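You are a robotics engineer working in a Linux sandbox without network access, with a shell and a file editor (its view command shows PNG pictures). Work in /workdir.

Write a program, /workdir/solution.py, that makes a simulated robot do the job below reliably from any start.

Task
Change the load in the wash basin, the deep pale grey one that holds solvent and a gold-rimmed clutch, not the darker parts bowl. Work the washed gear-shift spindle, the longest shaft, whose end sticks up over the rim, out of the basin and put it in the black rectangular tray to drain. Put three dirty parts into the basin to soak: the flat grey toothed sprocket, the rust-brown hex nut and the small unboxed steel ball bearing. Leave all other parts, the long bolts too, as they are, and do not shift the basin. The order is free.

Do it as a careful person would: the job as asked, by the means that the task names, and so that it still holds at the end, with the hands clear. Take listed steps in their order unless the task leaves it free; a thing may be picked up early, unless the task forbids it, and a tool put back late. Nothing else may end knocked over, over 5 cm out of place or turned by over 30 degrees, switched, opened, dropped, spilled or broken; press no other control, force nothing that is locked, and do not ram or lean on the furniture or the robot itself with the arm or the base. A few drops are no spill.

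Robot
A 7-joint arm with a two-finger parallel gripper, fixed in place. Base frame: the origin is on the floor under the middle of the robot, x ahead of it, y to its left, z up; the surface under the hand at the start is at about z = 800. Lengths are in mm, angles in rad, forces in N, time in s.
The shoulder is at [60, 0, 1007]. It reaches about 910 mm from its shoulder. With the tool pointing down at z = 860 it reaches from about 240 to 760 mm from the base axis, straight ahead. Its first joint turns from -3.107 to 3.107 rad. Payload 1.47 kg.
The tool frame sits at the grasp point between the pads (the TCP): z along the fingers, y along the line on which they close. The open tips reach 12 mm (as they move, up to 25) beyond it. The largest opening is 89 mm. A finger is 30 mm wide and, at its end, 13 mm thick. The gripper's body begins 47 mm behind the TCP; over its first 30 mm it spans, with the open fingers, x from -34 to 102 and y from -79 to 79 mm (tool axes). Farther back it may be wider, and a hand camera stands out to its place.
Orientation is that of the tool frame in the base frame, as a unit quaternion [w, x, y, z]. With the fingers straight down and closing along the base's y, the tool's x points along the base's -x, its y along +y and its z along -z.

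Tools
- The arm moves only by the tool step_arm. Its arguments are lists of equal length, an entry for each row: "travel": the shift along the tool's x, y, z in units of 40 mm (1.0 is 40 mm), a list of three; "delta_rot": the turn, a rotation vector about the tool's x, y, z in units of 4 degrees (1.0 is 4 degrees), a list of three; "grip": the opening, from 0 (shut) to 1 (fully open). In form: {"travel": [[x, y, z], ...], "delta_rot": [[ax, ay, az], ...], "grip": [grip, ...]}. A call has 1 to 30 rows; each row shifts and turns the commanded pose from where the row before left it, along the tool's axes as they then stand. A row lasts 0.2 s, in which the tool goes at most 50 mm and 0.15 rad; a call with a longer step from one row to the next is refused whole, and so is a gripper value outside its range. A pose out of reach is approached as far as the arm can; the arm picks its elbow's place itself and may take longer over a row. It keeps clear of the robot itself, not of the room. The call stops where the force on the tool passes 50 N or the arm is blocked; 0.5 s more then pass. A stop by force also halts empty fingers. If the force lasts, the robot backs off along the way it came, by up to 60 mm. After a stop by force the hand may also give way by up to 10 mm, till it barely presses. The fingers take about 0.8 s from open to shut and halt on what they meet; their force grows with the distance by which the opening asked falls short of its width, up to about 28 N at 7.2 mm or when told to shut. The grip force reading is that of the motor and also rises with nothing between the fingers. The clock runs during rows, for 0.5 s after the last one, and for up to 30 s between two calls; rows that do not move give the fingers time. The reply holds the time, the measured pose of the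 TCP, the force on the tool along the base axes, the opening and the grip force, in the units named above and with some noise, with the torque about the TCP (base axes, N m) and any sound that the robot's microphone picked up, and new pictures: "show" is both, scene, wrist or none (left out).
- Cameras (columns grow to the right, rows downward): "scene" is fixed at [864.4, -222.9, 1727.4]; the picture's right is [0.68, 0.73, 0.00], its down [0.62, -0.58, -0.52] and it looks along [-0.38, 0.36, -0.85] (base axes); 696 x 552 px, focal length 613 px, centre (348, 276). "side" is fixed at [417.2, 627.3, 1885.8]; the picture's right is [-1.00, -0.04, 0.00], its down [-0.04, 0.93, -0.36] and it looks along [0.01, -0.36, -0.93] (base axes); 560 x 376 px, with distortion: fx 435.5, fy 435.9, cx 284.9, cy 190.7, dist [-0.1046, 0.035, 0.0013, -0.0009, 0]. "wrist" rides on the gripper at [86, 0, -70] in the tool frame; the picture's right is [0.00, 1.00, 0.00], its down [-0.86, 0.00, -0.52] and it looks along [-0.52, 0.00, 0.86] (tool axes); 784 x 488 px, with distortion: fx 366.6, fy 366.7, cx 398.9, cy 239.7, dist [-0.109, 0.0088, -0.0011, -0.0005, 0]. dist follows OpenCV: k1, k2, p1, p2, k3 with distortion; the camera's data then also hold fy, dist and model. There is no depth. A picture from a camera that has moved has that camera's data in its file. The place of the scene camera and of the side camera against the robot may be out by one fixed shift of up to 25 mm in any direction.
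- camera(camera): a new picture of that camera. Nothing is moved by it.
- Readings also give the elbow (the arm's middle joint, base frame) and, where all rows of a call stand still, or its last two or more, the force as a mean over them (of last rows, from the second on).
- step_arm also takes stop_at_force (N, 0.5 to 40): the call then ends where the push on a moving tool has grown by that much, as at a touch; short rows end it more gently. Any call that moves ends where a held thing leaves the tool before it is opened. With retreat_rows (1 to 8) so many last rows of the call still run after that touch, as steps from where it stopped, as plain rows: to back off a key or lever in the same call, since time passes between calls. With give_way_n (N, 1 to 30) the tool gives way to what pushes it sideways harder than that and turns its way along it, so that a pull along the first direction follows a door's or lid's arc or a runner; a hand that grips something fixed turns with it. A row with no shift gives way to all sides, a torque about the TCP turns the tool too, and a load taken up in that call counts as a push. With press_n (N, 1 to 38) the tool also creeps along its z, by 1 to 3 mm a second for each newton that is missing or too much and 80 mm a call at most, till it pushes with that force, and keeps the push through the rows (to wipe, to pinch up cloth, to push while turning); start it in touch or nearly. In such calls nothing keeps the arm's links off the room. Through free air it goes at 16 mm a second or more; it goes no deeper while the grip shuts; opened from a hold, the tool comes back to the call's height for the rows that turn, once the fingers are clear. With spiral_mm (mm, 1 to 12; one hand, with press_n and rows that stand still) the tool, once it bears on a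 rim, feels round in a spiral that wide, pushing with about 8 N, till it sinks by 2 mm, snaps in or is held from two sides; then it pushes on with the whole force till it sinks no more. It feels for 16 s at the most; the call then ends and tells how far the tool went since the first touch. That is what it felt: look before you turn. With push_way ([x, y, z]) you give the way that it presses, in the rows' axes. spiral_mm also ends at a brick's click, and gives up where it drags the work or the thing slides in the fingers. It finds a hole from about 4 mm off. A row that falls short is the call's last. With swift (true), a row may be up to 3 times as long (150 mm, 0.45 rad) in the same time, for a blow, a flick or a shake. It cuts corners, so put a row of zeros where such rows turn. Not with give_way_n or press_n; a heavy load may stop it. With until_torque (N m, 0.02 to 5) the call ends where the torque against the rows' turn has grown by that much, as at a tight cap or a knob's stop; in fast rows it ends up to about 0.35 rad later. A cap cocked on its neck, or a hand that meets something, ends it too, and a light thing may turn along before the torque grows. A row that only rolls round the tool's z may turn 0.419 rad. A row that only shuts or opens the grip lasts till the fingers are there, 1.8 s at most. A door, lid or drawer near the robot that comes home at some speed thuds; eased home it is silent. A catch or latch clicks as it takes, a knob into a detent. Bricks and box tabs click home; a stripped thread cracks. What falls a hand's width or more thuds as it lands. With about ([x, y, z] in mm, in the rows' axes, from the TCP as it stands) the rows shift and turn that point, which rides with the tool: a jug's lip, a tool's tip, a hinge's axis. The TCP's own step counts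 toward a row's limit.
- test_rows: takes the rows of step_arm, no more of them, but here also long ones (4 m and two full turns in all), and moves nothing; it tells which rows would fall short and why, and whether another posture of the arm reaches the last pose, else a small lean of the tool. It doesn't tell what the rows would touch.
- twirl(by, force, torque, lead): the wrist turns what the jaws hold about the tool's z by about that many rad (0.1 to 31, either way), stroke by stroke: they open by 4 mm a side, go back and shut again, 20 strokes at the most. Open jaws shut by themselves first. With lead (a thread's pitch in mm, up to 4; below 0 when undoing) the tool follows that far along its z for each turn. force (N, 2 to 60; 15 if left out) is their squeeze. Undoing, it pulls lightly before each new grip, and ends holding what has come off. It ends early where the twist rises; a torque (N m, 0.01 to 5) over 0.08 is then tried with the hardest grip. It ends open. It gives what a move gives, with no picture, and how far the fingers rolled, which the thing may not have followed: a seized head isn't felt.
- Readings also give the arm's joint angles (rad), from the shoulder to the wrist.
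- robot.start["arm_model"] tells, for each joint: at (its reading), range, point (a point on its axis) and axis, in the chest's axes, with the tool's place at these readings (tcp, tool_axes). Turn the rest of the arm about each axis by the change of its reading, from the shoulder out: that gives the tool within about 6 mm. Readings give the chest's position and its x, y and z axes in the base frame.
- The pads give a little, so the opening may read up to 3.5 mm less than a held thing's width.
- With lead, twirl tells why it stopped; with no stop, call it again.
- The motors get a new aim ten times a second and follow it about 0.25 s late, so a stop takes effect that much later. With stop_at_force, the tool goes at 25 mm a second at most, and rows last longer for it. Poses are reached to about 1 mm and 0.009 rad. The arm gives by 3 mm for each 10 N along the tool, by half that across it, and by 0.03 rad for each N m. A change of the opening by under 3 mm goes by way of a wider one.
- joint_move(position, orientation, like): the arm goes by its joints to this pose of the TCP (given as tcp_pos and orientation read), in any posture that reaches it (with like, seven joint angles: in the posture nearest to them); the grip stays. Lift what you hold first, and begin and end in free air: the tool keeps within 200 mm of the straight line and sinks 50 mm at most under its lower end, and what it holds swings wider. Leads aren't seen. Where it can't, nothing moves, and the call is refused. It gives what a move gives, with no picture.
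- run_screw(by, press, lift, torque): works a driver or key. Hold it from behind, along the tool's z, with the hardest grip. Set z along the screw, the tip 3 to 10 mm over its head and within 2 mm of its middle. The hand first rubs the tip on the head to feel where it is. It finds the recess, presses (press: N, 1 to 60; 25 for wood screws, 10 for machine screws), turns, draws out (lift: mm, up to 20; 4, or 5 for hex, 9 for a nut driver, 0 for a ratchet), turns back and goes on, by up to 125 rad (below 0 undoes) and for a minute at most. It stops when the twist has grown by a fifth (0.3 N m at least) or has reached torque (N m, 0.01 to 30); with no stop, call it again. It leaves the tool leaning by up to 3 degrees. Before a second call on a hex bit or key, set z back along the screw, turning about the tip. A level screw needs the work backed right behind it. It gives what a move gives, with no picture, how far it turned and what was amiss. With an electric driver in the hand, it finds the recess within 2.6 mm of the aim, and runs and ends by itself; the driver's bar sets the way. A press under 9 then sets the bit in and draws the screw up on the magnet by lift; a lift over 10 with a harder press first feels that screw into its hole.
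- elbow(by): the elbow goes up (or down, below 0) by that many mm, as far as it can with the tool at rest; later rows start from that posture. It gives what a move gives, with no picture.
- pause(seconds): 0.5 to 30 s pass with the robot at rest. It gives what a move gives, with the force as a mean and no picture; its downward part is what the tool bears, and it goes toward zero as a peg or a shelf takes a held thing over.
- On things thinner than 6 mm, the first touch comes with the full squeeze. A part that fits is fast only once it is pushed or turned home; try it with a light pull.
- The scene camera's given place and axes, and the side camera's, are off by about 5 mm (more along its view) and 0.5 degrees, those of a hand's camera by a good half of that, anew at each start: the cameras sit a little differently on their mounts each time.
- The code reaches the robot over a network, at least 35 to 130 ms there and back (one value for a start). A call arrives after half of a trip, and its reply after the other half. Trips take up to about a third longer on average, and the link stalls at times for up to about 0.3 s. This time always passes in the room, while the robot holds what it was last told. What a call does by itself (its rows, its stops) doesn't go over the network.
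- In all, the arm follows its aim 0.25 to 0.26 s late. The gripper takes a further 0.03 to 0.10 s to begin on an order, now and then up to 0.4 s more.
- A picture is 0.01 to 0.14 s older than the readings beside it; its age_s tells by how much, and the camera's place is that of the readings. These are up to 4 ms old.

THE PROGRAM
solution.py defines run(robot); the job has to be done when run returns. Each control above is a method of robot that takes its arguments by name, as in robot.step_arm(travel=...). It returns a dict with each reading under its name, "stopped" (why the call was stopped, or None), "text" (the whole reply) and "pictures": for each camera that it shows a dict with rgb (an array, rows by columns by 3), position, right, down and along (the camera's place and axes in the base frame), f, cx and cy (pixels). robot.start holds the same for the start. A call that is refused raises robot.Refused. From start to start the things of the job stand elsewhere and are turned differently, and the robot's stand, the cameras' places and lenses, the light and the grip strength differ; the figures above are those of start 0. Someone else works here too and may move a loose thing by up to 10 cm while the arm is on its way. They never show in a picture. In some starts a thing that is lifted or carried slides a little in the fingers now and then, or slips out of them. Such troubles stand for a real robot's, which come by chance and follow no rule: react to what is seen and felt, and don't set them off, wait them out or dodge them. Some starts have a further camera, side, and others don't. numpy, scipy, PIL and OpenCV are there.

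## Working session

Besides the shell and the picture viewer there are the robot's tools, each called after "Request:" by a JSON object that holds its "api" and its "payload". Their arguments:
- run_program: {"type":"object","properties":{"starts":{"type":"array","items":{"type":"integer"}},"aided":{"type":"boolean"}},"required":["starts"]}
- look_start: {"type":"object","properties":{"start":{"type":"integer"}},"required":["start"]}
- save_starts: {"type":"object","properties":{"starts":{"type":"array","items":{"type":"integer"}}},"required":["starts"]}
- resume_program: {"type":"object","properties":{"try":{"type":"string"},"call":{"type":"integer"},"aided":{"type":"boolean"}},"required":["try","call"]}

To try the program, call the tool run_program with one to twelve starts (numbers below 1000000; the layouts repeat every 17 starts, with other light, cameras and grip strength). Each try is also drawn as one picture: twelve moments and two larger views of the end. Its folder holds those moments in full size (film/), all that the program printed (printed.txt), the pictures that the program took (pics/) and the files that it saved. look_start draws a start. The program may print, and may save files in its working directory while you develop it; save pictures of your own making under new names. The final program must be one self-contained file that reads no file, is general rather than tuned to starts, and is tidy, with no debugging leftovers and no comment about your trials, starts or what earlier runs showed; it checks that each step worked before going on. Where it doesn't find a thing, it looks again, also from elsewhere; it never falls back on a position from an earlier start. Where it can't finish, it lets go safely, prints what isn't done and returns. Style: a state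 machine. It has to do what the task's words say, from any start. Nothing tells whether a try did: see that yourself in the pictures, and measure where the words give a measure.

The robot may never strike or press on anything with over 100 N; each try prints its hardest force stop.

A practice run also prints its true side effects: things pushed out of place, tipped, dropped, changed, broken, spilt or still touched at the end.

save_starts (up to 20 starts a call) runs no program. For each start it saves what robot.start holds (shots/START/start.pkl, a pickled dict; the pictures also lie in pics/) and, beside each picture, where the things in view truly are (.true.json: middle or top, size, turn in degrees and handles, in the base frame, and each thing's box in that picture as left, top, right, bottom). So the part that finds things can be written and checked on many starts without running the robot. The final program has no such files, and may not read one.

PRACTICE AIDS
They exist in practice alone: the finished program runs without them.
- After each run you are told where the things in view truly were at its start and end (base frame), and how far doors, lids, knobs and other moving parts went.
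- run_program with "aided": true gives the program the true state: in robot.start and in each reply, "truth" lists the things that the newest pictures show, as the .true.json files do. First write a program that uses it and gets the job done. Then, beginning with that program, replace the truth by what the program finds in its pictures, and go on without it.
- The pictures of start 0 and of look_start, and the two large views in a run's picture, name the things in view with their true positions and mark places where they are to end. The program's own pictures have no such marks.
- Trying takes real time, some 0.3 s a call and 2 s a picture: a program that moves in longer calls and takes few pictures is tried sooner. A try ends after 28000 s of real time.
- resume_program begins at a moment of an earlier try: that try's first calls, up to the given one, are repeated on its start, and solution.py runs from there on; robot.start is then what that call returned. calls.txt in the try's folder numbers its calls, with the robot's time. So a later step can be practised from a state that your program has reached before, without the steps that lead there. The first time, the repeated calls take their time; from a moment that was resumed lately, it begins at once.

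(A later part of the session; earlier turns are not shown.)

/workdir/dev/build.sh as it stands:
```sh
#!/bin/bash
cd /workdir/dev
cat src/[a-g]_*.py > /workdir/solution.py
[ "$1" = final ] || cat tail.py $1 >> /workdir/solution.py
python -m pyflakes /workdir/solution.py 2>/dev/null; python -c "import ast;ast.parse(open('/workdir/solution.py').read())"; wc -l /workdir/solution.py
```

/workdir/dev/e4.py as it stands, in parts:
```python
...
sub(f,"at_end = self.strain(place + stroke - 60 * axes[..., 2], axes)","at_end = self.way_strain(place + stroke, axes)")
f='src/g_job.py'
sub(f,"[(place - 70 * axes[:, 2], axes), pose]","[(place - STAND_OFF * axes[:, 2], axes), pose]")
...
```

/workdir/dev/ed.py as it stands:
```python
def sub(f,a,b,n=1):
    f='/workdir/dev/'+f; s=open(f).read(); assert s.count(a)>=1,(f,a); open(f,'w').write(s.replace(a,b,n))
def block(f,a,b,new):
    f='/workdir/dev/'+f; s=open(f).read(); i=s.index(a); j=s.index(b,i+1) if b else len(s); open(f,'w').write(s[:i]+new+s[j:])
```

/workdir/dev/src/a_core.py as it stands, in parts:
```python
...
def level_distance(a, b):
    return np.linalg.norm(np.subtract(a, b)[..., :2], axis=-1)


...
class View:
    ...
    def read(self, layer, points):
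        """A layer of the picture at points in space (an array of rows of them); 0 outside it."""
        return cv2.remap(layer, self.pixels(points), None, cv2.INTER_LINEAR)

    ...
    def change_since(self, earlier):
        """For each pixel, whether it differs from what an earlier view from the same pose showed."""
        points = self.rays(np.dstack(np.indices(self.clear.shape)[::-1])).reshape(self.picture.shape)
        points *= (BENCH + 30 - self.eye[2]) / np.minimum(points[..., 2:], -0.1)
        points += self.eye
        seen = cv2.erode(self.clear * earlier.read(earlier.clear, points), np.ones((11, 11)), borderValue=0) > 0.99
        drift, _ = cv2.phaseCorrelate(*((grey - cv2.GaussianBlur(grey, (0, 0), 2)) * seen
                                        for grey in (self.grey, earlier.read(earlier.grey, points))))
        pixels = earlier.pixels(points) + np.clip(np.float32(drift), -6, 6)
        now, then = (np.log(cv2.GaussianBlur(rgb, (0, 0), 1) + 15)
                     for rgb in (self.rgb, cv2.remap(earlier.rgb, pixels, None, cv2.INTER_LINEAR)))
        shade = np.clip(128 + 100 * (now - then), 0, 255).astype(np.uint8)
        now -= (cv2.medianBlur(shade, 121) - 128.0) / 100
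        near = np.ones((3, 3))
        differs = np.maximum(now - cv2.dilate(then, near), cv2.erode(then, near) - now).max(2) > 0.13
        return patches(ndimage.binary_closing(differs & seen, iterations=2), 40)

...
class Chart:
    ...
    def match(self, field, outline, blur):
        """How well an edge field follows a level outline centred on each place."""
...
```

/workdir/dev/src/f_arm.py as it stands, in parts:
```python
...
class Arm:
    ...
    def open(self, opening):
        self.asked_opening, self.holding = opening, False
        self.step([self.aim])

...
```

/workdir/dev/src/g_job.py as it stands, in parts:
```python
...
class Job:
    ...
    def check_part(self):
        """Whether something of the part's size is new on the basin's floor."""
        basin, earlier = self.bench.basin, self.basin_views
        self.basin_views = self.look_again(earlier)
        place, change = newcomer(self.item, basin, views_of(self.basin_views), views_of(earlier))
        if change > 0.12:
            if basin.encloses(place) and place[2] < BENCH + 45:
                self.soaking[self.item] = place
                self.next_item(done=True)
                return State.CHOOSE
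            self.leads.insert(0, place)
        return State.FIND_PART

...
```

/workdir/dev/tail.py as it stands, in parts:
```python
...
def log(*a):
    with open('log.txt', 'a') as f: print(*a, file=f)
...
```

Request:
{"api": "run_program", "payload": {"starts": [63,64,65,66,67,68,79,80]}}

```text
start 63: the program ran to its end; ended at 419 s after 194 calls; force stops 0; side effects: none; picture: runs/028_start63/film.png
truly, at the start (base frame, mm): gear-shift spindle middle [842.0, 205.0, 847.0], turned 50.0 degrees; drain tray middle [514.0, 515.0, 829.0], turned 177.0 degrees; front sprocket middle [469.0, 472.0, 811.0], turned 180.0 degrees; wash basin middle [804.0, 205.0, 846.0], turned 90.0 degrees; rusty nut middle [459.0, 388.0, 814.0], turned 180.0 degrees; worn ball bearing middle [285.0, -45.0, 804.0], turned -144.0 degrees; worn ball bearing inner race middle [285.0, -45.0, 804.0], turned to 0.0 degrees (shut 0.0, open 360.0); sprocket cover middle [468.0, 50.0, 825.0], turned 90.0 degrees; flat screwdriver middle [225.0, -150.0, 815.0], turned 92.0 degrees; clutch cover middle [510.0, -202.0, 842.0], turned 90.0 degrees
truly, at the end (base frame, mm): gear-shift spindle middle [551.0, 548.0, 813.0], turned 108.0 degrees; drain tray middle [514.0, 515.0, 829.0], turned 177.0 degrees; front sprocket middle [780.0, 167.0, 809.0], turned -108.0 degrees; wash basin middle [804.0, 205.0, 846.0], turned 90.0 degrees; rusty nut middle [859.0, 230.0, 810.0], turned 57.0 degrees; worn ball bearing middle [738.0, 183.0, 808.0], turned -106.0 degrees; sprocket cover middle [468.0, 50.0, 825.0], turned 90.0 degrees; clutch cover middle [510.0, -202.0, 842.0], turned 90.0 degrees; flat screwdriver middle [225.0, -150.0, 815.0], turned 92.0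 degrees; kick-start lever middle [646.0, 51.0, 815.0], turned 90.0 degrees; kick-start lever boss middle [634.0, 164.0, 811.0], turned to -0.0 degrees (shut 0.0, open -95.0)
truly, parts that move: worn ball bearing inner race turns from 0 (shut) to 360 (open) degrees: 0 at the start, 0 to 0 on the way, 0 at the end; kick-start lever boss turns from 0 (shut) to -95 (open) degrees: -0 at the start, -0 to -0 on the way, -0 at the end; degreaser bottle trigger turns from 0 (shut) to 20 (open) degrees: -0 at the start, -0 to -0 on the way, -0 at the end; caliper slider slides from 0 (shut) to 150 (open) mm: 0.1 at the start, 0.1 to 0.2 on the way, 0.2 at the end; tester contact finger turns from 0 (shut) to 110 (open) degrees: 110 at the start, 110 to 110 on the way, 110 at the end; bearing box lid turns from 0 (shut) to 150 (open) degrees: -0 at the start, -0 to -0 on the way, -0 at the end; bearing box lid turns from 0 (shut) to 150 (open) degrees: -0 at the start, -0 to -0 on the way, -0 at the end; bearing box lid turns from 0 (shut) to 150 (open) degrees: -0 at the start, -0 to -0 on the way, -0 at the end

start 64: the program ran to its end; ended at 412 s after 192 calls; force stops 0; side effects: none; picture: runs/028_start64/film.png
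truly, at the start (base frame, mm): gear-shift spindle middle [842.0, 155.0, 847.0], turned 50.0 degrees; drain tray middle [492.0, 300.0, 833.0], turned 180.0 degrees; front sprocket middle [451.0, 253.0, 812.0], turned -178.0 degrees; wash basin middle [804.0, 155.0, 846.0], turned 90.0 degrees; rusty nut middle [445.0, 169.0, 814.0], turned -178.0 degrees; worn ball bearing middle [237.0, 86.0, 804.0], turned 113.0 degrees; rubber mallet middle [260.0, 320.0, 829.0], turned 94.0 degrees; long flange bolt middle [433.0, 411.0, 812.0], turned -92.0 degrees; caliper slider middle [361.0, 520.0, 803.0], slid to -0.0 (shut 0.0, open 150.0); long flange bolt middle [417.0, 334.0, 811.0], turned -110.0 degrees; vernier caliper middle [370.0, 599.0, 803.0], turned 90.0 degrees; tester contact finger middle [431.0, 760.0, 973.0], turned to 110.0 degrees (shut 0.0, open 110.0); long flange bolt middle [562.0, 347.0, 820.0], turned -156.0 degrees; long flange bolt middle [502.0, 246.0, 816.0], turned -51.0 degrees
truly, at the end (base frame, mm): gear-shift spindle middle [524.0, 332.0, 817.0], turned 111.0 degrees; drain tray middle [493.0, 300.0, 833.0], turned 180.0 degrees; front sprocket middle [775.0, 120.0, 809.0], turned -106.0 degrees; wash basin middle [804.0, 155.0, 846.0], turned 90.0 degrees; rusty nut middle [727.0, 146.0, 810.0], turned 107.0 degrees; worn ball bearing middle [856.0, 180.0, 813.0], turned 73.0 degrees; sprocket cover middle [468.0, 0.0, 825.0], turned 90.0 degrees; clutch cover middle [510.0, -252.0, 842.0], turned 90.0 degrees; long flange bolt middle [502.0, 247.0, 818.0], turned -51.0 degrees; kick-start lever boss middle [634.0, 114.0, 811.0], turned to -0.0 degrees (shut 0.0, open -95.0); kick-start lever middle [647.0, 1.0, 815.0], turned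 90.0 degrees; flat screwdriver middle [225.0, -200.0, 815.0], turned 92.0 degrees
truly, parts that move: caliper slider slides from 0 (shut) to 150 (open) mm: -0 at the start, -0 to -0 on the way, -0 at the end; tester contact finger turns from 0 (shut) to 110 (open) degrees: 110 at the start, 110 to 110 on the way, 110 at the end; worn ball bearing inner race turns from 0 (shut) to 360 (open) degrees: 0 at the start, 0 to 0 on the way, 0 at the end; kick-start lever boss turns from 0 (shut) to -95 (open) degrees: -0 at the start, -0 to -0 on the way, -0 at the end; degreaser bottle trigger turns from 0 (shut) to 20 (open) degrees: -0 at the start, -0 to -0 on the way, -0 at the end; bearing box lid turns from 0 (shut) to 150 (open) degrees: -0 at the start, -0 to -0 on the way, -0 at the end; bearing box lid turns from 0 (shut) to 150 (open) degrees: -0 at the start, -0 to -0 on the way, -0 at the end; bearing box lid turns from 0 (shut) to 150 (open) degrees: -0 at the start, -0 to -0 on the way, -0 at the end

start 65: the program ran to its end; ended at 516 s after 239 calls; force stops 0; side effects: none; picture: runs/028_start65/film.png
truly, at the start (base frame, mm): gear-shift spindle middle [842.0, 155.0, 847.0], turned 50.0 degrees; drain tray middle [492.0, 300.0, 833.0], turned 180.0 degrees; front sprocket middle [451.0, 254.0, 812.0], turned -178.0 degrees; wash basin middle [804.0, 156.0, 846.0], turned 90.0 degrees; rusty nut middle [444.0, 170.0, 814.0], turned -178.0 degrees; worn ball bearing middle [234.0, 74.0, 804.0], turned 27.0 degrees; long flange bolt middle [417.0, 334.0, 811.0], turned -110.0 degrees; long flange bolt middle [502.0, 246.0, 816.0], turned -51.0 degrees; worn ball bearing inner race middle [234.0, 74.0, 804.0], turned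 to 0.0 degrees (shut 0.0, open 360.0); sprocket cover middle [468.0, 1.0, 825.0], turned 90.0 degrees; rubber mallet middle [260.0, 320.0, 829.0], turned 94.0 degrees; long flange bolt middle [433.0, 411.0, 812.0], turned -92.0 degrees; long flange bolt middle [562.0, 347.0, 820.0], turned -156.0 degrees; kick-start lever boss middle [634.0, 114.0, 811.0], turned to -0.0 degrees (shut 0.0, open -95.0)
truly, at the end (base frame, mm): gear-shift spindle middle [525.0, 330.0, 817.0], turned 112.0 degrees; drain tray middle [493.0, 301.0, 833.0], turned 180.0 degrees; front sprocket middle [775.0, 108.0, 809.0], turned -170.0 degrees; wash basin middle [804.0, 156.0, 846.0], turned 90.0 degrees; rusty nut middle [728.0, 141.0, 810.0], turned 143.0 degrees; worn ball bearing middle [857.0, 182.0, 813.0], turned -48.0 degrees; sprocket cover middle [468.0, 1.0, 825.0], turned 90.0 degrees; clutch cover middle [510.0, -252.0, 842.0], turned 90.0 degrees; long flange bolt middle [502.0, 247.0, 818.0], turned -51.0 degrees; kick-start lever boss middle [634.0, 114.0, 811.0], turned to -0.0 degrees (shut 0.0, open -95.0); kick-start lever middle [647.0, 1.0, 815.0], turned 90.0 degrees; flat screwdriver middle [225.0, -200.0, 815.0], turned 92.0 degrees
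truly, parts that move: worn ball bearing inner race turns from 0 (shut) to 360 (open) degrees: 0 at the start, -1.5 to 0 on the way, -1.5 at the end; kick-start lever boss turns from 0 (shut) to -95 (open) degrees: -0 at the start, -0 to -0 on the way, -0 at the end; caliper slider slides from 0 (shut) to 150 (open) mm: -0 at the start, -0 to -0 on the way, -0 at the end; bearing box lid turns from 0 (shut) to 150 (open) degrees: -0 at the start, -0 to -0 on the way, -0 at the end; bearing box lid turns from 0 (shut) to 150 (open) degrees: -0 at the start, -0 to -0 on the way, -0 at the end; bearing box lid turns from 0 (shut) to 150 (open) degrees: -0 at the start, -0 to -0 on the way, -0 at the end; degreaser bottle trigger turns from 0 (shut) to 20 (open) degrees: -0 at the start, -0 to -0 on the way, -0 at the end

start 66: the program ran to its end; ended at 557 s after 258 calls; force stops 0; side effects: none; picture: runs/028_start66/film.png
truly, at the start (base frame, mm): gear-shift spindle middle [842.0, 205.0, 847.0], turned 50.0 degrees; drain tray middle [492.0, 350.0, 833.0], turned 180.0 degrees; front sprocket middle [451.0, 304.0, 812.0], turned -178.0 degrees; wash basin middle [804.0, 206.0, 846.0], turned 90.0 degrees; rusty nut middle [444.0, 220.0, 814.0], turned -178.0 degrees; worn ball bearing middle [248.0, 118.0, 804.0], turned -17.0 degrees; rubber mallet middle [260.0, 370.0, 829.0], turned 94.0 degrees; long flange bolt middle [417.0, 384.0, 811.0], turned -110.0 degrees; long flange bolt middle [433.0, 461.0, 812.0], turned -92.0 degrees; long flange bolt middle [502.0, 296.0, 816.0], turned -51.0 degrees; long flange bolt middle [562.0, 397.0, 820.0], turned -156.0 degrees; worn ball bearing inner race middle [248.0, 118.0, 804.0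], turned to 0.0 degrees (shut 0.0, open 360.0); caliper slider middle [361.0, 571.0, 803.0], slid to -0.0 (shut 0.0, open 150.0)
truly, at the end (base frame, mm): gear-shift spindle middle [526.0, 381.0, 817.0], turned 115.0 degrees; drain tray middle [493.0, 351.0, 833.0], turned 180.0 degrees; front sprocket middle [780.0, 163.0, 809.0], turned -102.0 degrees; wash basin middle [804.0, 206.0, 846.0], turned 90.0 degrees; rusty nut middle [856.0, 229.0, 810.0], turned 52.0 degrees; worn ball bearing middle [735.0, 183.0, 808.0], turned -100.0 degrees; sprocket cover middle [468.0, 51.0, 825.0], turned 90.0 degrees; clutch cover middle [510.0, -202.0, 842.0], turned 90.0 degrees; flat screwdriver middle [225.0, -150.0, 815.0], turned 92.0 degrees; kick-start lever middle [647.0, 51.0, 815.0], turned 90.0 degrees; kick-start lever boss middle [634.0, 164.0, 811.0], turned to -0.0 degrees (shut 0.0, open -95.0); long flange bolt middle [502.0, 297.0, 818.0], turned -51.0 degrees
truly, parts that move: worn ball bearing inner race turns from 0 (shut) to 360 (open) degrees: 0 at the start, 0 to 0 on the way, 0 at the end; caliper slider slides from 0 (shut) to 150 (open) mm: -0 at the start, -0 to -0 on the way, -0 at the end; kick-start lever boss turns from 0 (shut) to -95 (open) degrees: -0 at the start, -0 to -0 on the way, -0 at the end; degreaser bottle trigger turns from 0 (shut) to 20 (open) degrees: -0 at the start, -0 to -0 on the way, -0 at the end; bearing box lid turns from 0 (shut) to 150 (open) degrees: -0 at the start, -0 to -0 on the way, -0 at the end; bearing box lid turns from 0 (shut) to 150 (open) degrees: -0 at the start, -0 to -0 on the way, -0 at the end; bearing box lid turns from 0 (shut) to 150 (open) degrees: -0 at the start, -0 to -0 on the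 way, -0 at the end

start 67: the program ran to its end; ended at 415 s after 192 calls; force stops 0; side effects: none; picture: runs/028_start67/film.png
truly, at the start (base frame, mm): gear-shift spindle middle [842.0, 205.0, 847.0], turned 50.0 degrees; drain tray middle [492.0, 350.0, 833.0], turned 180.0 degrees; front sprocket middle [451.0, 304.0, 812.0], turned -178.0 degrees; wash basin middle [804.0, 206.0, 846.0], turned 90.0 degrees; rusty nut middle [444.0, 220.0, 814.0], turned -178.0 degrees; worn ball bearing middle [235.0, 76.0, 804.0], turned -41.0 degrees; rubber mallet middle [260.0, 370.0, 829.0], turned 94.0 degrees; long flange bolt middle [417.0, 384.0, 811.0], turned -110.0 degrees; long flange bolt middle [433.0, 461.0, 812.0], turned -92.0 degrees; caliper slider middle [361.0, 571.0, 803.0], slid to -0.0 (shut 0.0, open 150.0); long flange bolt middle [502.0, 296.0, 816.0], turned -51.0 degrees; long flange bolt middle [562.0, 397.0, 820.0], turned -156.0 degrees; vernier caliper middle [370.0, 649.0, 803.0], turned 90.0 degrees; tester contact finger middle [431.0, 810.0, 973.0], turned to 110.0 degrees (shut 0.0, open 110.0)
truly, at the end (base frame, mm): gear-shift spindle middle [527.0, 383.0, 817.0], turned 112.0 degrees; drain tray middle [493.0, 351.0, 833.0], turned 180.0 degrees; front sprocket middle [783.0, 166.0, 809.0], turned 176.0 degrees; wash basin middle [804.0, 206.0, 846.0], turned 90.0 degrees; rusty nut middle [854.0, 230.0, 810.0], turned 59.0 degrees; worn ball bearing middle [735.0, 184.0, 808.0], turned -30.0 degrees; sprocket cover middle [468.0, 51.0, 825.0], turned 90.0 degrees; clutch cover middle [510.0, -202.0, 842.0], turned 90.0 degrees; flat screwdriver middle [225.0, -150.0, 815.0], turned 92.0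 degrees; kick-start lever middle [647.0, 51.0, 815.0], turned 90.0 degrees; kick-start lever boss middle [634.0, 164.0, 811.0], turned to 0.0 degrees (shut 0.0, open -95.0); long flange bolt middle [502.0, 297.0, 818.0], turned -51.0 degrees
truly, parts that move: caliper slider slides from 0 (shut) to 150 (open) mm: -0 at the start, -0 to -0 on the way, -0 at the end; tester contact finger turns from 0 (shut) to 110 (open) degrees: 110 at the start, 110 to 110 on the way, 110 at the end; worn ball bearing inner race turns from 0 (shut) to 360 (open) degrees: 0 at the start, 0 to 0 on the way, 0 at the end; kick-start lever boss turns from 0 (shut) to -95 (open) degrees: -0 at the start, -0 to -0 on the way, 0 at the end; degreaser bottle trigger turns from 0 (shut) to 20 (open) degrees: -0 at the start, -0 to -0 on the way, -0 at the end; bearing box lid turns from 0 (shut) to 150 (open) degrees: -0 at the start, -0 to -0 on the way, -0 at the end; bearing box lid turns from 0 (shut) to 150 (open) degrees: -0 at the start, -0 to -0 on the way, -0 at the end; bearing box lid turns from 0 (shut) to 150 (open) degrees: -0 at the start, -0 to -0 on the way, -0 at the end

start 68: the program ran to its end; ended at 461 s after 214 calls; force stops 0; side effects: none; picture: runs/028_start68/film.png
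truly, at the start (base frame, mm): gear-shift spindle middle [842.0, 205.0, 847.0], turned 50.0 degrees; drain tray middle [492.0, 350.0, 833.0], turned 180.0 degrees; front sprocket middle [451.0, 304.0, 812.0], turned -178.0 degrees; wash basin middle [804.0, 206.0, 846.0], turned 90.0 degrees; rusty nut middle [444.0, 220.0, 814.0], turned -178.0 degrees; worn ball bearing middle [252.0, 98.0, 804.0], turned -90.0 degrees; long flange bolt middle [417.0, 384.0, 811.0], turned -110.0 degrees; rubber mallet middle [260.0, 370.0, 829.0], turned 94.0 degrees; long flange bolt middle [433.0, 461.0, 812.0], turned -92.0 degrees; long flange bolt middle [502.0, 296.0, 816.0], turned -51.0 degrees; caliper slider middle [361.0, 571.0, 803.0], slid to -0.0 (shut 0.0, open 150.0); long flange bolt middle [562.0, 397.0, 820.0], turned -156.0 degrees; vernier caliper middle [370.0, 649.0, 803.0], turned 90.0 degrees; tester contact finger middle [431.0, 810.0, 973.0], turned to 110.0 degrees (shut 0.0, open 110.0); worn ball bearing inner race middle [252.0, 98.0, 804.0], turned to 0.0 degrees (shut 0.0, open 360.0)
truly, at the end (base frame, mm): gear-shift spindle middle [524.0, 382.0, 817.0], turned 113.0 degrees; drain tray middle [493.0, 351.0, 833.0], turned 180.0 degrees; front sprocket middle [780.0, 167.0, 809.0], turned -100.0 degrees; wash basin middle [804.0, 206.0, 846.0], turned 90.0 degrees; rusty nut middle [730.0, 192.0, 810.0], turned 122.0 degrees; worn ball bearing middle [853.0, 225.0, 808.0], turned -87.0 degrees; sprocket cover middle [468.0, 51.0, 825.0], turned 90.0 degrees; clutch cover middle [510.0, -202.0, 842.0], turned 90.0 degrees; flat screwdriver middle [225.0, -150.0, 815.0], turned 92.0 degrees; kick-start lever middle [647.0, 51.0, 815.0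], turned 90.0 degrees; kick-start lever boss middle [634.0, 164.0, 811.0], turned to -0.0 degrees (shut 0.0, open -95.0); long flange bolt middle [502.0, 297.0, 818.0], turned -51.0 degrees
truly, parts that move: caliper slider slides from 0 (shut) to 150 (open) mm: -0 at the start, -0 to -0 on the way, -0 at the end; tester contact finger turns from 0 (shut) to 110 (open) degrees: 110 at the start, 110 to 110 on the way, 110 at the end; worn ball bearing inner race turns from 0 (shut) to 360 (open) degrees: 0 at the start, 0 to 0 on the way, 0 at the end; kick-start lever boss turns from 0 (shut) to -95 (open) degrees: -0 at the start, -0 to -0 on the way, -0 at the end; degreaser bottle trigger turns from 0 (shut) to 20 (open) degrees: -0 at the start, -0 to -0 on the way, -0 at the end; bearing box lid turns from 0 (shut) to 150 (open) degrees: -0 at the start, -0 to -0 on the way, -0 at the end; bearing box lid turns from 0 (shut) to 150 (open) degrees: -0 at the start, -0 to -0 on the way, -0 at the end; bearing box lid turns from 0 (shut) to 150 (open) degrees: -0 at the start, -0 to -0 on the way, -0 at the end

start 79: the program ran to its end; ended at 418 s after 194 calls; force stops 0; side effects: none; picture: runs/028_start79/film.png
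truly, at the start (base frame, mm): gear-shift spindle middle [892.0, 205.0, 847.0], turned 50.0 degrees; drain tray middle [542.0, 350.0, 833.0], turned 180.0 degrees; front sprocket middle [501.0, 304.0, 812.0], turned -178.0 degrees; wash basin middle [854.0, 206.0, 846.0], turned 90.0 degrees; rusty nut middle [494.0, 220.0, 814.0], turned -178.0 degrees; worn ball bearing middle [355.0, 5.0, 804.0], turned 167.0 degrees; clutch cover middle [560.0, -202.0, 842.0], turned 90.0 degrees; flat screwdriver middle [275.0, -150.0, 815.0], turned 92.0 degrees; sprocket cover middle [518.0, 51.0, 825.0], turned 90.0 degrees; worn ball bearing inner race middle [355.0, 5.0, 804.0], turned to 0.0 degrees (shut 0.0, open 360.0)
truly, at the end (base frame, mm): gear-shift spindle middle [579.0, 379.0, 817.0], turned 113.0 degrees; drain tray middle [543.0, 351.0, 833.0], turned 180.0 degrees; front sprocket middle [825.0, 158.0, 809.0], turned -109.0 degrees; wash basin middle [854.0, 206.0, 846.0], turned 90.0 degrees; rusty nut middle [911.0, 226.0, 810.0], turned 100.0 degrees; worn ball bearing middle [785.0, 183.0, 808.0], turned -174.0 degrees; sprocket cover middle [518.0, 51.0, 825.0], turned 90.0 degrees; clutch cover middle [560.0, -202.0, 842.0], turned 90.0 degrees; flat screwdriver middle [275.0, -150.0, 815.0], turned 92.0 degrees; kick-start lever middle [697.0, 51.0, 815.0], turned 90.0 degrees
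truly, parts that move: worn ball bearing inner race turns from 0 (shut) to 360 (open) degrees: 0 at the start, 0 to 0 on the way, 0 at the end; kick-start lever boss turns from 0 (shut) to -95 (open) degrees: -0 at the start, -0 to -0 on the way, 0 at the end; degreaser bottle trigger turns from 0 (shut) to 20 (open) degrees: -0 at the start, -0 to -0 on the way, -0 at the end; caliper slider slides from 0 (shut) to 150 (open) mm: -0 at the start, -0 to -0 on the way, -0 at the end; bearing box lid turns from 0 (shut) to 150 (open) degrees: -0 at the start, -0 to -0 on the way, -0 at the end; bearing box lid turns from 0 (shut) to 150 (open) degrees: -0 at the start, -0 to -0 on the way, -0 at the end; bearing box lid turns from 0 (shut) to 150 (open) degrees: -0 at the start, -0 to -0 on the way, -0 at the end

start 80: the program ran to its end; ended at 526 s after 232 calls; force stops 0; side effects: none; picture: runs/028_start80/film.png
truly, at the start (base frame, mm): gear-shift spindle middle [842.0, 205.0, 847.0], turned 50.0 degrees; drain tray middle [513.0, 516.0, 829.0], turned 177.0 degrees; front sprocket middle [469.0, 472.0, 811.0], turned 180.0 degrees; wash basin middle [804.0, 206.0, 846.0], turned 90.0 degrees; rusty nut middle [458.0, 388.0, 814.0], turned 180.0 degrees; worn ball bearing middle [285.0, -45.0, 804.0], turned -144.0 degrees; sprocket cover middle [468.0, 51.0, 825.0], turned 90.0 degrees; clutch cover middle [510.0, -202.0, 842.0], turned 90.0 degrees; worn ball bearing inner race middle [285.0, -45.0, 804.0], turned to 0.0 degrees (shut 0.0, open 360.0); kick-start lever middle [646.0, 51.0, 815.0], turned 90.0 degrees; kick-start lever boss middle [633.0, 164.0, 811.0], turned to -0.0 degrees (shut 0.0, open -95.0)
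truly, at the end (base frame, mm): gear-shift spindle middle [550.0, 548.0, 813.0], turned -66.0 degrees; drain tray middle [513.0, 516.0, 829.0], turned 177.0 degrees; front sprocket middle [775.0, 155.0, 809.0], turned -113.0 degrees; wash basin middle [804.0, 206.0, 846.0], turned 90.0 degrees; rusty nut middle [817.0, 177.0, 810.0], turned 19.0 degrees; worn ball bearing middle [857.0, 229.0, 813.0], turned -137.0 degrees; sprocket cover middle [468.0, 51.0, 825.0], turned 90.0 degrees; clutch cover middle [510.0, -202.0, 842.0], turned 90.0 degrees; flat screwdriver middle [225.0, -150.0, 815.0], turned 92.0 degrees; kick-start lever middle [646.0, 51.0, 815.0], turned 90.0 degrees; kick-start lever boss middle [633.0, 164.0, 811.0], turned to -0.0 degrees (shut 0.0, open -95.0)
truly, parts that move: worn ball bearing inner race turns from 0 (shut) to 360 (open) degrees: 0 at the start, 0 to 1.5 on the way, 1.5 at the end; kick-start lever boss turns from 0 (shut) to -95 (open) degrees: -0 at the start, -0 to -0 on the way, -0 at the end; degreaser bottle trigger turns from 0 (shut) to 20 (open) degrees: -0 at the start, -0 to -0 on the way, -0 at the end; caliper slider slides from 0 (shut) to 150 (open) mm: 0.1 at the start, 0.1 to 0.1 on the way, 0.1 at the end; tester contact finger turns from 0 (shut) to 110 (open) degrees: 110 at the start, 110 to 110 on the way, 110 at the end; bearing box lid turns from 0 (shut) to 150 (open) degrees: -0 at the start, -0 to -0 on the way, -0 at the end; bearing box lid turns from 0 (shut) to 150 (open) degrees: -0 at the start, -0 to -0 on the way, -0 at the end; bearing box lid turns from 0 (shut) to 150 (open) degrees: -0 at the start, -0 to -0 on the way, -0 at the end
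```

```bash
cd /workdir/dev; python sumy.py 028; cp ../solution.py old/sol_028.py; mkdir -p old/v8; cp src/* old/v8/
```

```text
028_start63 SURVEY G:spin f G:spr h60 f G:bal h68 f G:hex h33
028_start64 SURVEY G:spin f G:spr h59 f G:bal h32 f G:hex h62
028_start65 SURVEY G:spin f G:spr h58 f G:bal h36 f f G:bal h35 f G:hex h61 SLIP@CARRY[442.8,175.2,936.4] f G:hex h64
028_start66 SURVEY G:spin f G:spr h61 SLIP@CARRY[448.3,303.7,934.9] f G:spr h61 f G:spr h63 f G:bal h68 SLIP@CARRY[335.3,129.1,928.4] f f G:bal h69 f G:hex h33
028_start67 SURVEY G:spin f G:spr h59 f G:bal h65 f G:hex h30
028_start68 SURVEY G:spin f G:spr h61 f G:bal h71 f f G:bal h74 f G:hex h63
028_start79 SURVEY G:spin f G:spr h61 f G:bal h67 f G:hex h59
028_start80 SURVEY G:spin SLIP@LIFT_[857.1,247.1,945.3] G:spin SLIP@LIFT_[862.8,240.2,921.0] G:spin f G:spr h60 f G:bal h42 f G:hex h37
```

View /workdir/runs/028_start66/film.png

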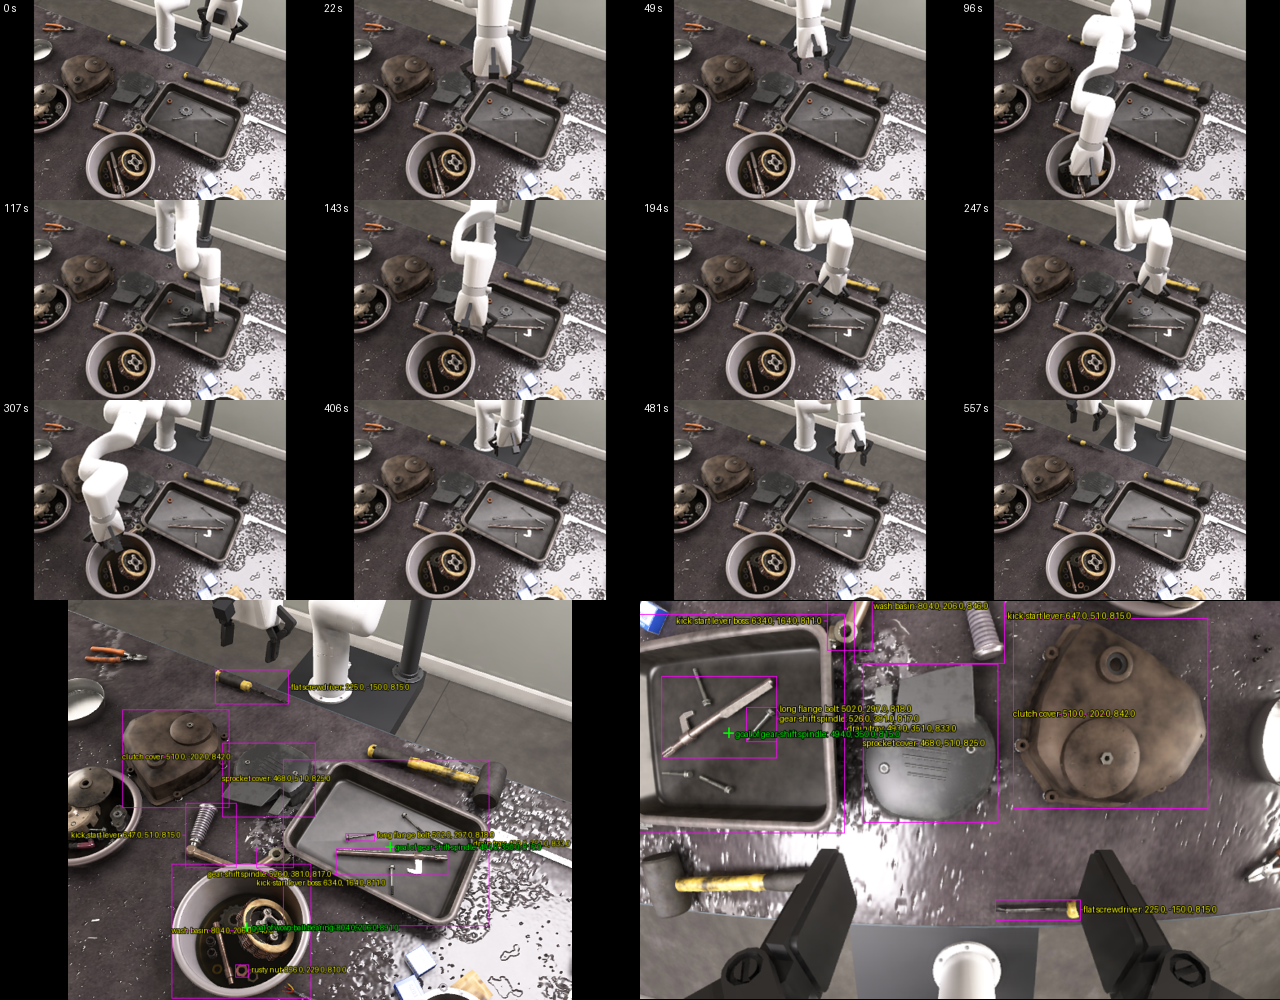

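```bash
cd /workdir; grep -l Traceback runs/*/log.txt; grep -c REFUSED runs/02[3-8]*/log.txt | grep -v ":0"; grep -h REFUSED runs/02[3-8]*/log.txt | cut -c1-200 | sort | uniq -c | head; echo; for r in 027 028; do grep -h "locate_part" runs/${r}*/log.txt | sed -e 's/.*((\?np.float32(//; s/.*((//' | cut -c1-4; done | sort -n | tr '\n' ' '; echo; grep -h "newcomer" runs/02[78]*/log.txt | sed 's/.*), //' | sed 's/np.float32(//' | cut -c1-4 | sort -n | tr '\n' ' '
```

```text
runs/024_start116/log.txt:4
runs/024_start117/log.txt:7
     11 REFUSED it found no way there; nothing moved

0.00 0.68 0.70 0.70 0.70 0.71 0.71 0.71 0.71 0.72 0.73 0.73 0.73 0.73 0.74 0.74 0.74 0.74 0.74 0.74 0.75 0.79 0.79 0.80 0.81 0.81 0.81 0.82 0.82 0.82 0.83 0.83 0.83 0.83 0.83 0.83 0.84 0.84 0.84 0.84 0.84 0.84 0.85 0.85 0.85 0.86 0.86 0.86 0.88 0.90 0.92 0.99 0.99 1.00 1.00 1.00 1.00 1.00 1.00 1.00 1.00 1.00 1.01 1.01 1.01 1.01 1.02 1.02 
0.13 0.19 0.21 0.23 0.24 0.25 0.34 0.34 0.35 0.35 0.37 0.38 0.40 0.40 0.41 0.41 0.42 0.42 0.43 0.43 0.43 0.43 0.44 0.44 0.45 0.46 0.46 0.47 0.47 0.48 0.48 0.48 0.49 0.49 0.50 0.51 0.52 0.52 0.52 0.53 0.53 0.54 0.55 0.57 0.57 0.59 0.60 0.62 
```

```bash
cd /workdir; python - <<'EOF'
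import glob,re
rows=[]
for f in sorted(glob.glob('runs/0[12][0-9]_*/log.txt')):
    if int(f[5:8])<19: continue
    L=open(f).read().split('\n'); item=None; prev=None; st=None
    for i,l in enumerate(L):
        m=re.match(r'([A-Z_]+) [\d.]+ ?(.*)',l)
        if m: prev,st,item=st,m.group(1),m.group(2)
        if 'newcomer' in l:
            n=[float(x) for x in re.findall(r'-?\d+\.\d*',l.replace('float32',''))]
            nxt=next((x for x in L[i+1:] if re.match('[A-Z_]+ ',x)),'')
            rows.append((n[4],f[5:-8],item,prev,n[1:4],nxt[:14]))
rows.sort()
for r in rows:
    if r[0]<0.27: print('%.2f'%r[0],*r[1:])
print(len(rows))
EOF
```

```text
0.02 024_start113 ball bearing CARRY_PART [941.32, 173.41, 812.0] FIND_PART 606.
0.02 026_start120 sprocket CARRY_PART [814.84, 173.84, 876.0] FIND_PART 628.
0.02 026_start123 sprocket CARRY_PART [929.22, 285.68, 908.0] FIND_PART 282.
0.03 019_start39 sprocket CARRY_PART [689.86, 104.96, 884.0] FIND_PART 215.
0.03 024_start113 sprocket CARRY_PART [978.32, 243.41, 900.0] FIND_PART 274.
0.03 022_start105 sprocket CARRY_PART [924.89, 246.07, 900.0] FIND_PART 482.
0.03 022_start102 ball bearing CARRY_PART [769.33, 239.6, 836.0] FIND_PART 428.
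0.03 022_start105 ball bearing CARRY_PART [697.89, 215.07, 836.0] FIND_PART 652.
0.03 022_start109 hex nut CARRY_PART [769.54, 239.46, 828.0] FIND_PART 865.
0.03 024_start110 ball bearing CARRY_PART [700.81, 265.32, 836.0] FIND_PART 507.
0.04 026_start121 hex nut CARRY_PART [802.88, 180.43, 812.0] FIND_PART 632.
0.04 022_start109 hex nut CARRY_PART [753.54, 242.46, 812.0] FIND_PART 776.
0.04 026_start124 hex nut CARRY_PART [677.54, 159.69, 892.0] FIND_PART 534.
0.04 026_start121 ball bearing CARRY_PART [916.88, 205.43, 884.0] FIND_PART 470.
0.04 026_start125 ball bearing CARRY_PART [837.11, 299.83, 836.0] FIND_PART 680.
0.04 022_start102 sprocket CARRY_PART [689.33, 204.6, 860.0] FIND_PART 268.
0.05 024_start110 hex nut CARRY_PART [780.75, 288.44, 812.0] FIND_PART 997.
0.05 026_start123 hex nut CARRY_PART [698.22, 218.68, 884.0] FIND_PART 586.
0.06 022_start106 hex nut CARRY_PART [801.83, 343.02, 812.0] FIND_PART 746.
0.06 024_start115 ball bearing CARRY_PART [708.77, 109.44, 836.0] FIND_PART 412.
0.06 022_start108 ball bearing CARRY_PART [865.93, 224.27, 812.0] FIND_PART 460.
0.07 022_start103 hex nut CARRY_PART [769.8, 187.59, 812.0] FIND_PART 918.
0.07 024_start110 sprocket CARRY_PART [921.81, 300.32, 892.0] FIND_PART 360.
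0.10 024_start115 hex nut CARRY_PART [740.77, 238.44, 892.0] FIND_PART 702.
0.14 028_start65 hex nut RELEASE_PART [725.93, 140.21, 812.0] CHOOSE 508.3 
0.14 024_start111 hex nut RELEASE_PART [731.09, 249.09, 820.0] CHOOSE 1344.8 
0.15 026_start123 hex nut RELEASE_PART [723.22, 251.68, 820.0] CHOOSE 661.7 
0.15 023_start52 hex nut RELEASE_PART [726.47, 142.99, 812.0] CHOOSE 408.0 
0.17 022_start102 hex nut RELEASE_PART [726.33, 191.6, 812.0] CHOOSE 697.4 
0.18 022_start107 hex nut RELEASE_PART [725.86, 139.58, 820.0] CHOOSE 835.5 
0.18 023_start48 hex nut RELEASE_PART [729.5, 144.26, 820.0] CHOOSE 502.0 
0.19 023_start51 hex nut RELEASE_PART [721.42, 192.07, 812.0] CHOOSE 404.0 
0.19 027_start56 hex nut RELEASE_PART [727.73, 143.57, 820.0] CHOOSE 404.1 
0.20 023_start54 hex nut RELEASE_PART [724.85, 188.67, 812.0] CHOOSE 388.8 
0.20 026_start121 hex nut RELEASE_PART [731.88, 141.43, 812.0] CHOOSE 753.8 
0.21 026_start122 ball bearing CARRY_PART [726.51, 187.74, 820.0] CHOOSE 984.1 h
0.22 028_start64 hex nut RELEASE_PART [725.07, 143.92, 812.0] CHOOSE 405.1 
0.22 022_start106 hex nut RELEASE_PART [725.83, 235.02, 812.0] CHOOSE 846.9 
0.22 023_start50 hex nut RELEASE_PART [725.59, 191.8, 812.0] CHOOSE 399.9 
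0.23 024_start115 hex nut RELEASE_PART [722.77, 142.44, 812.0] CHOOSE 783.6 
0.24 026_start125 hex nut RELEASE_PART [724.11, 190.83, 812.0] CHOOSE 1024.9 
0.24 022_start104 hex nut RELEASE_PART [726.9, 141.67, 812.0] CHOOSE 857.2 
0.24 028_start68 hex nut RELEASE_PART [727.29, 189.6, 812.0] CHOOSE 454.4 
0.24 019_start34 hex nut RELEASE_PART [726.16, 192.04, 820.0] CHOOSE 394.8 
0.24 019_start46 hex nut RELEASE_PART [728.41, 189.55, 812.0] CHOOSE 394.3 
0.25 027_start57 hex nut RELEASE_PART [725.21, 191.46, 812.0] CHOOSE 401.6 
0.26 019_start38 hex nut RELEASE_PART [725.42, 240.85, 812.0] CHOOSE 377.9 
0.26 027_start58 hex nut RELEASE_PART [727.68, 190.74, 820.0] CHOOSE 565.8 
0.27 023_start53 hex nut RELEASE_PART [727.74, 141.47, 812.0] CHOOSE 402.3 
181
```

```bash
cd /workdir/dev; python - <<'EOF'
from ed import *
sub('src/g_job.py','''        """Whether something of the part's size is new on the basin's floor."""''','''        """Whether something of the part's size is new on the basin's floor; right under the hand, a glimpse will do."""''')
sub('src/g_job.py','''        if change > 0.12:''','''        if change > (0.07 if level_distance(place, self.near) < 35 else 0.12):''')
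EOF
./build.sh;  awk 'length>120{print FILENAME":"FNR": "length": "$0}' src/*.py
```

```text
2058 /workdir/solution.py
```

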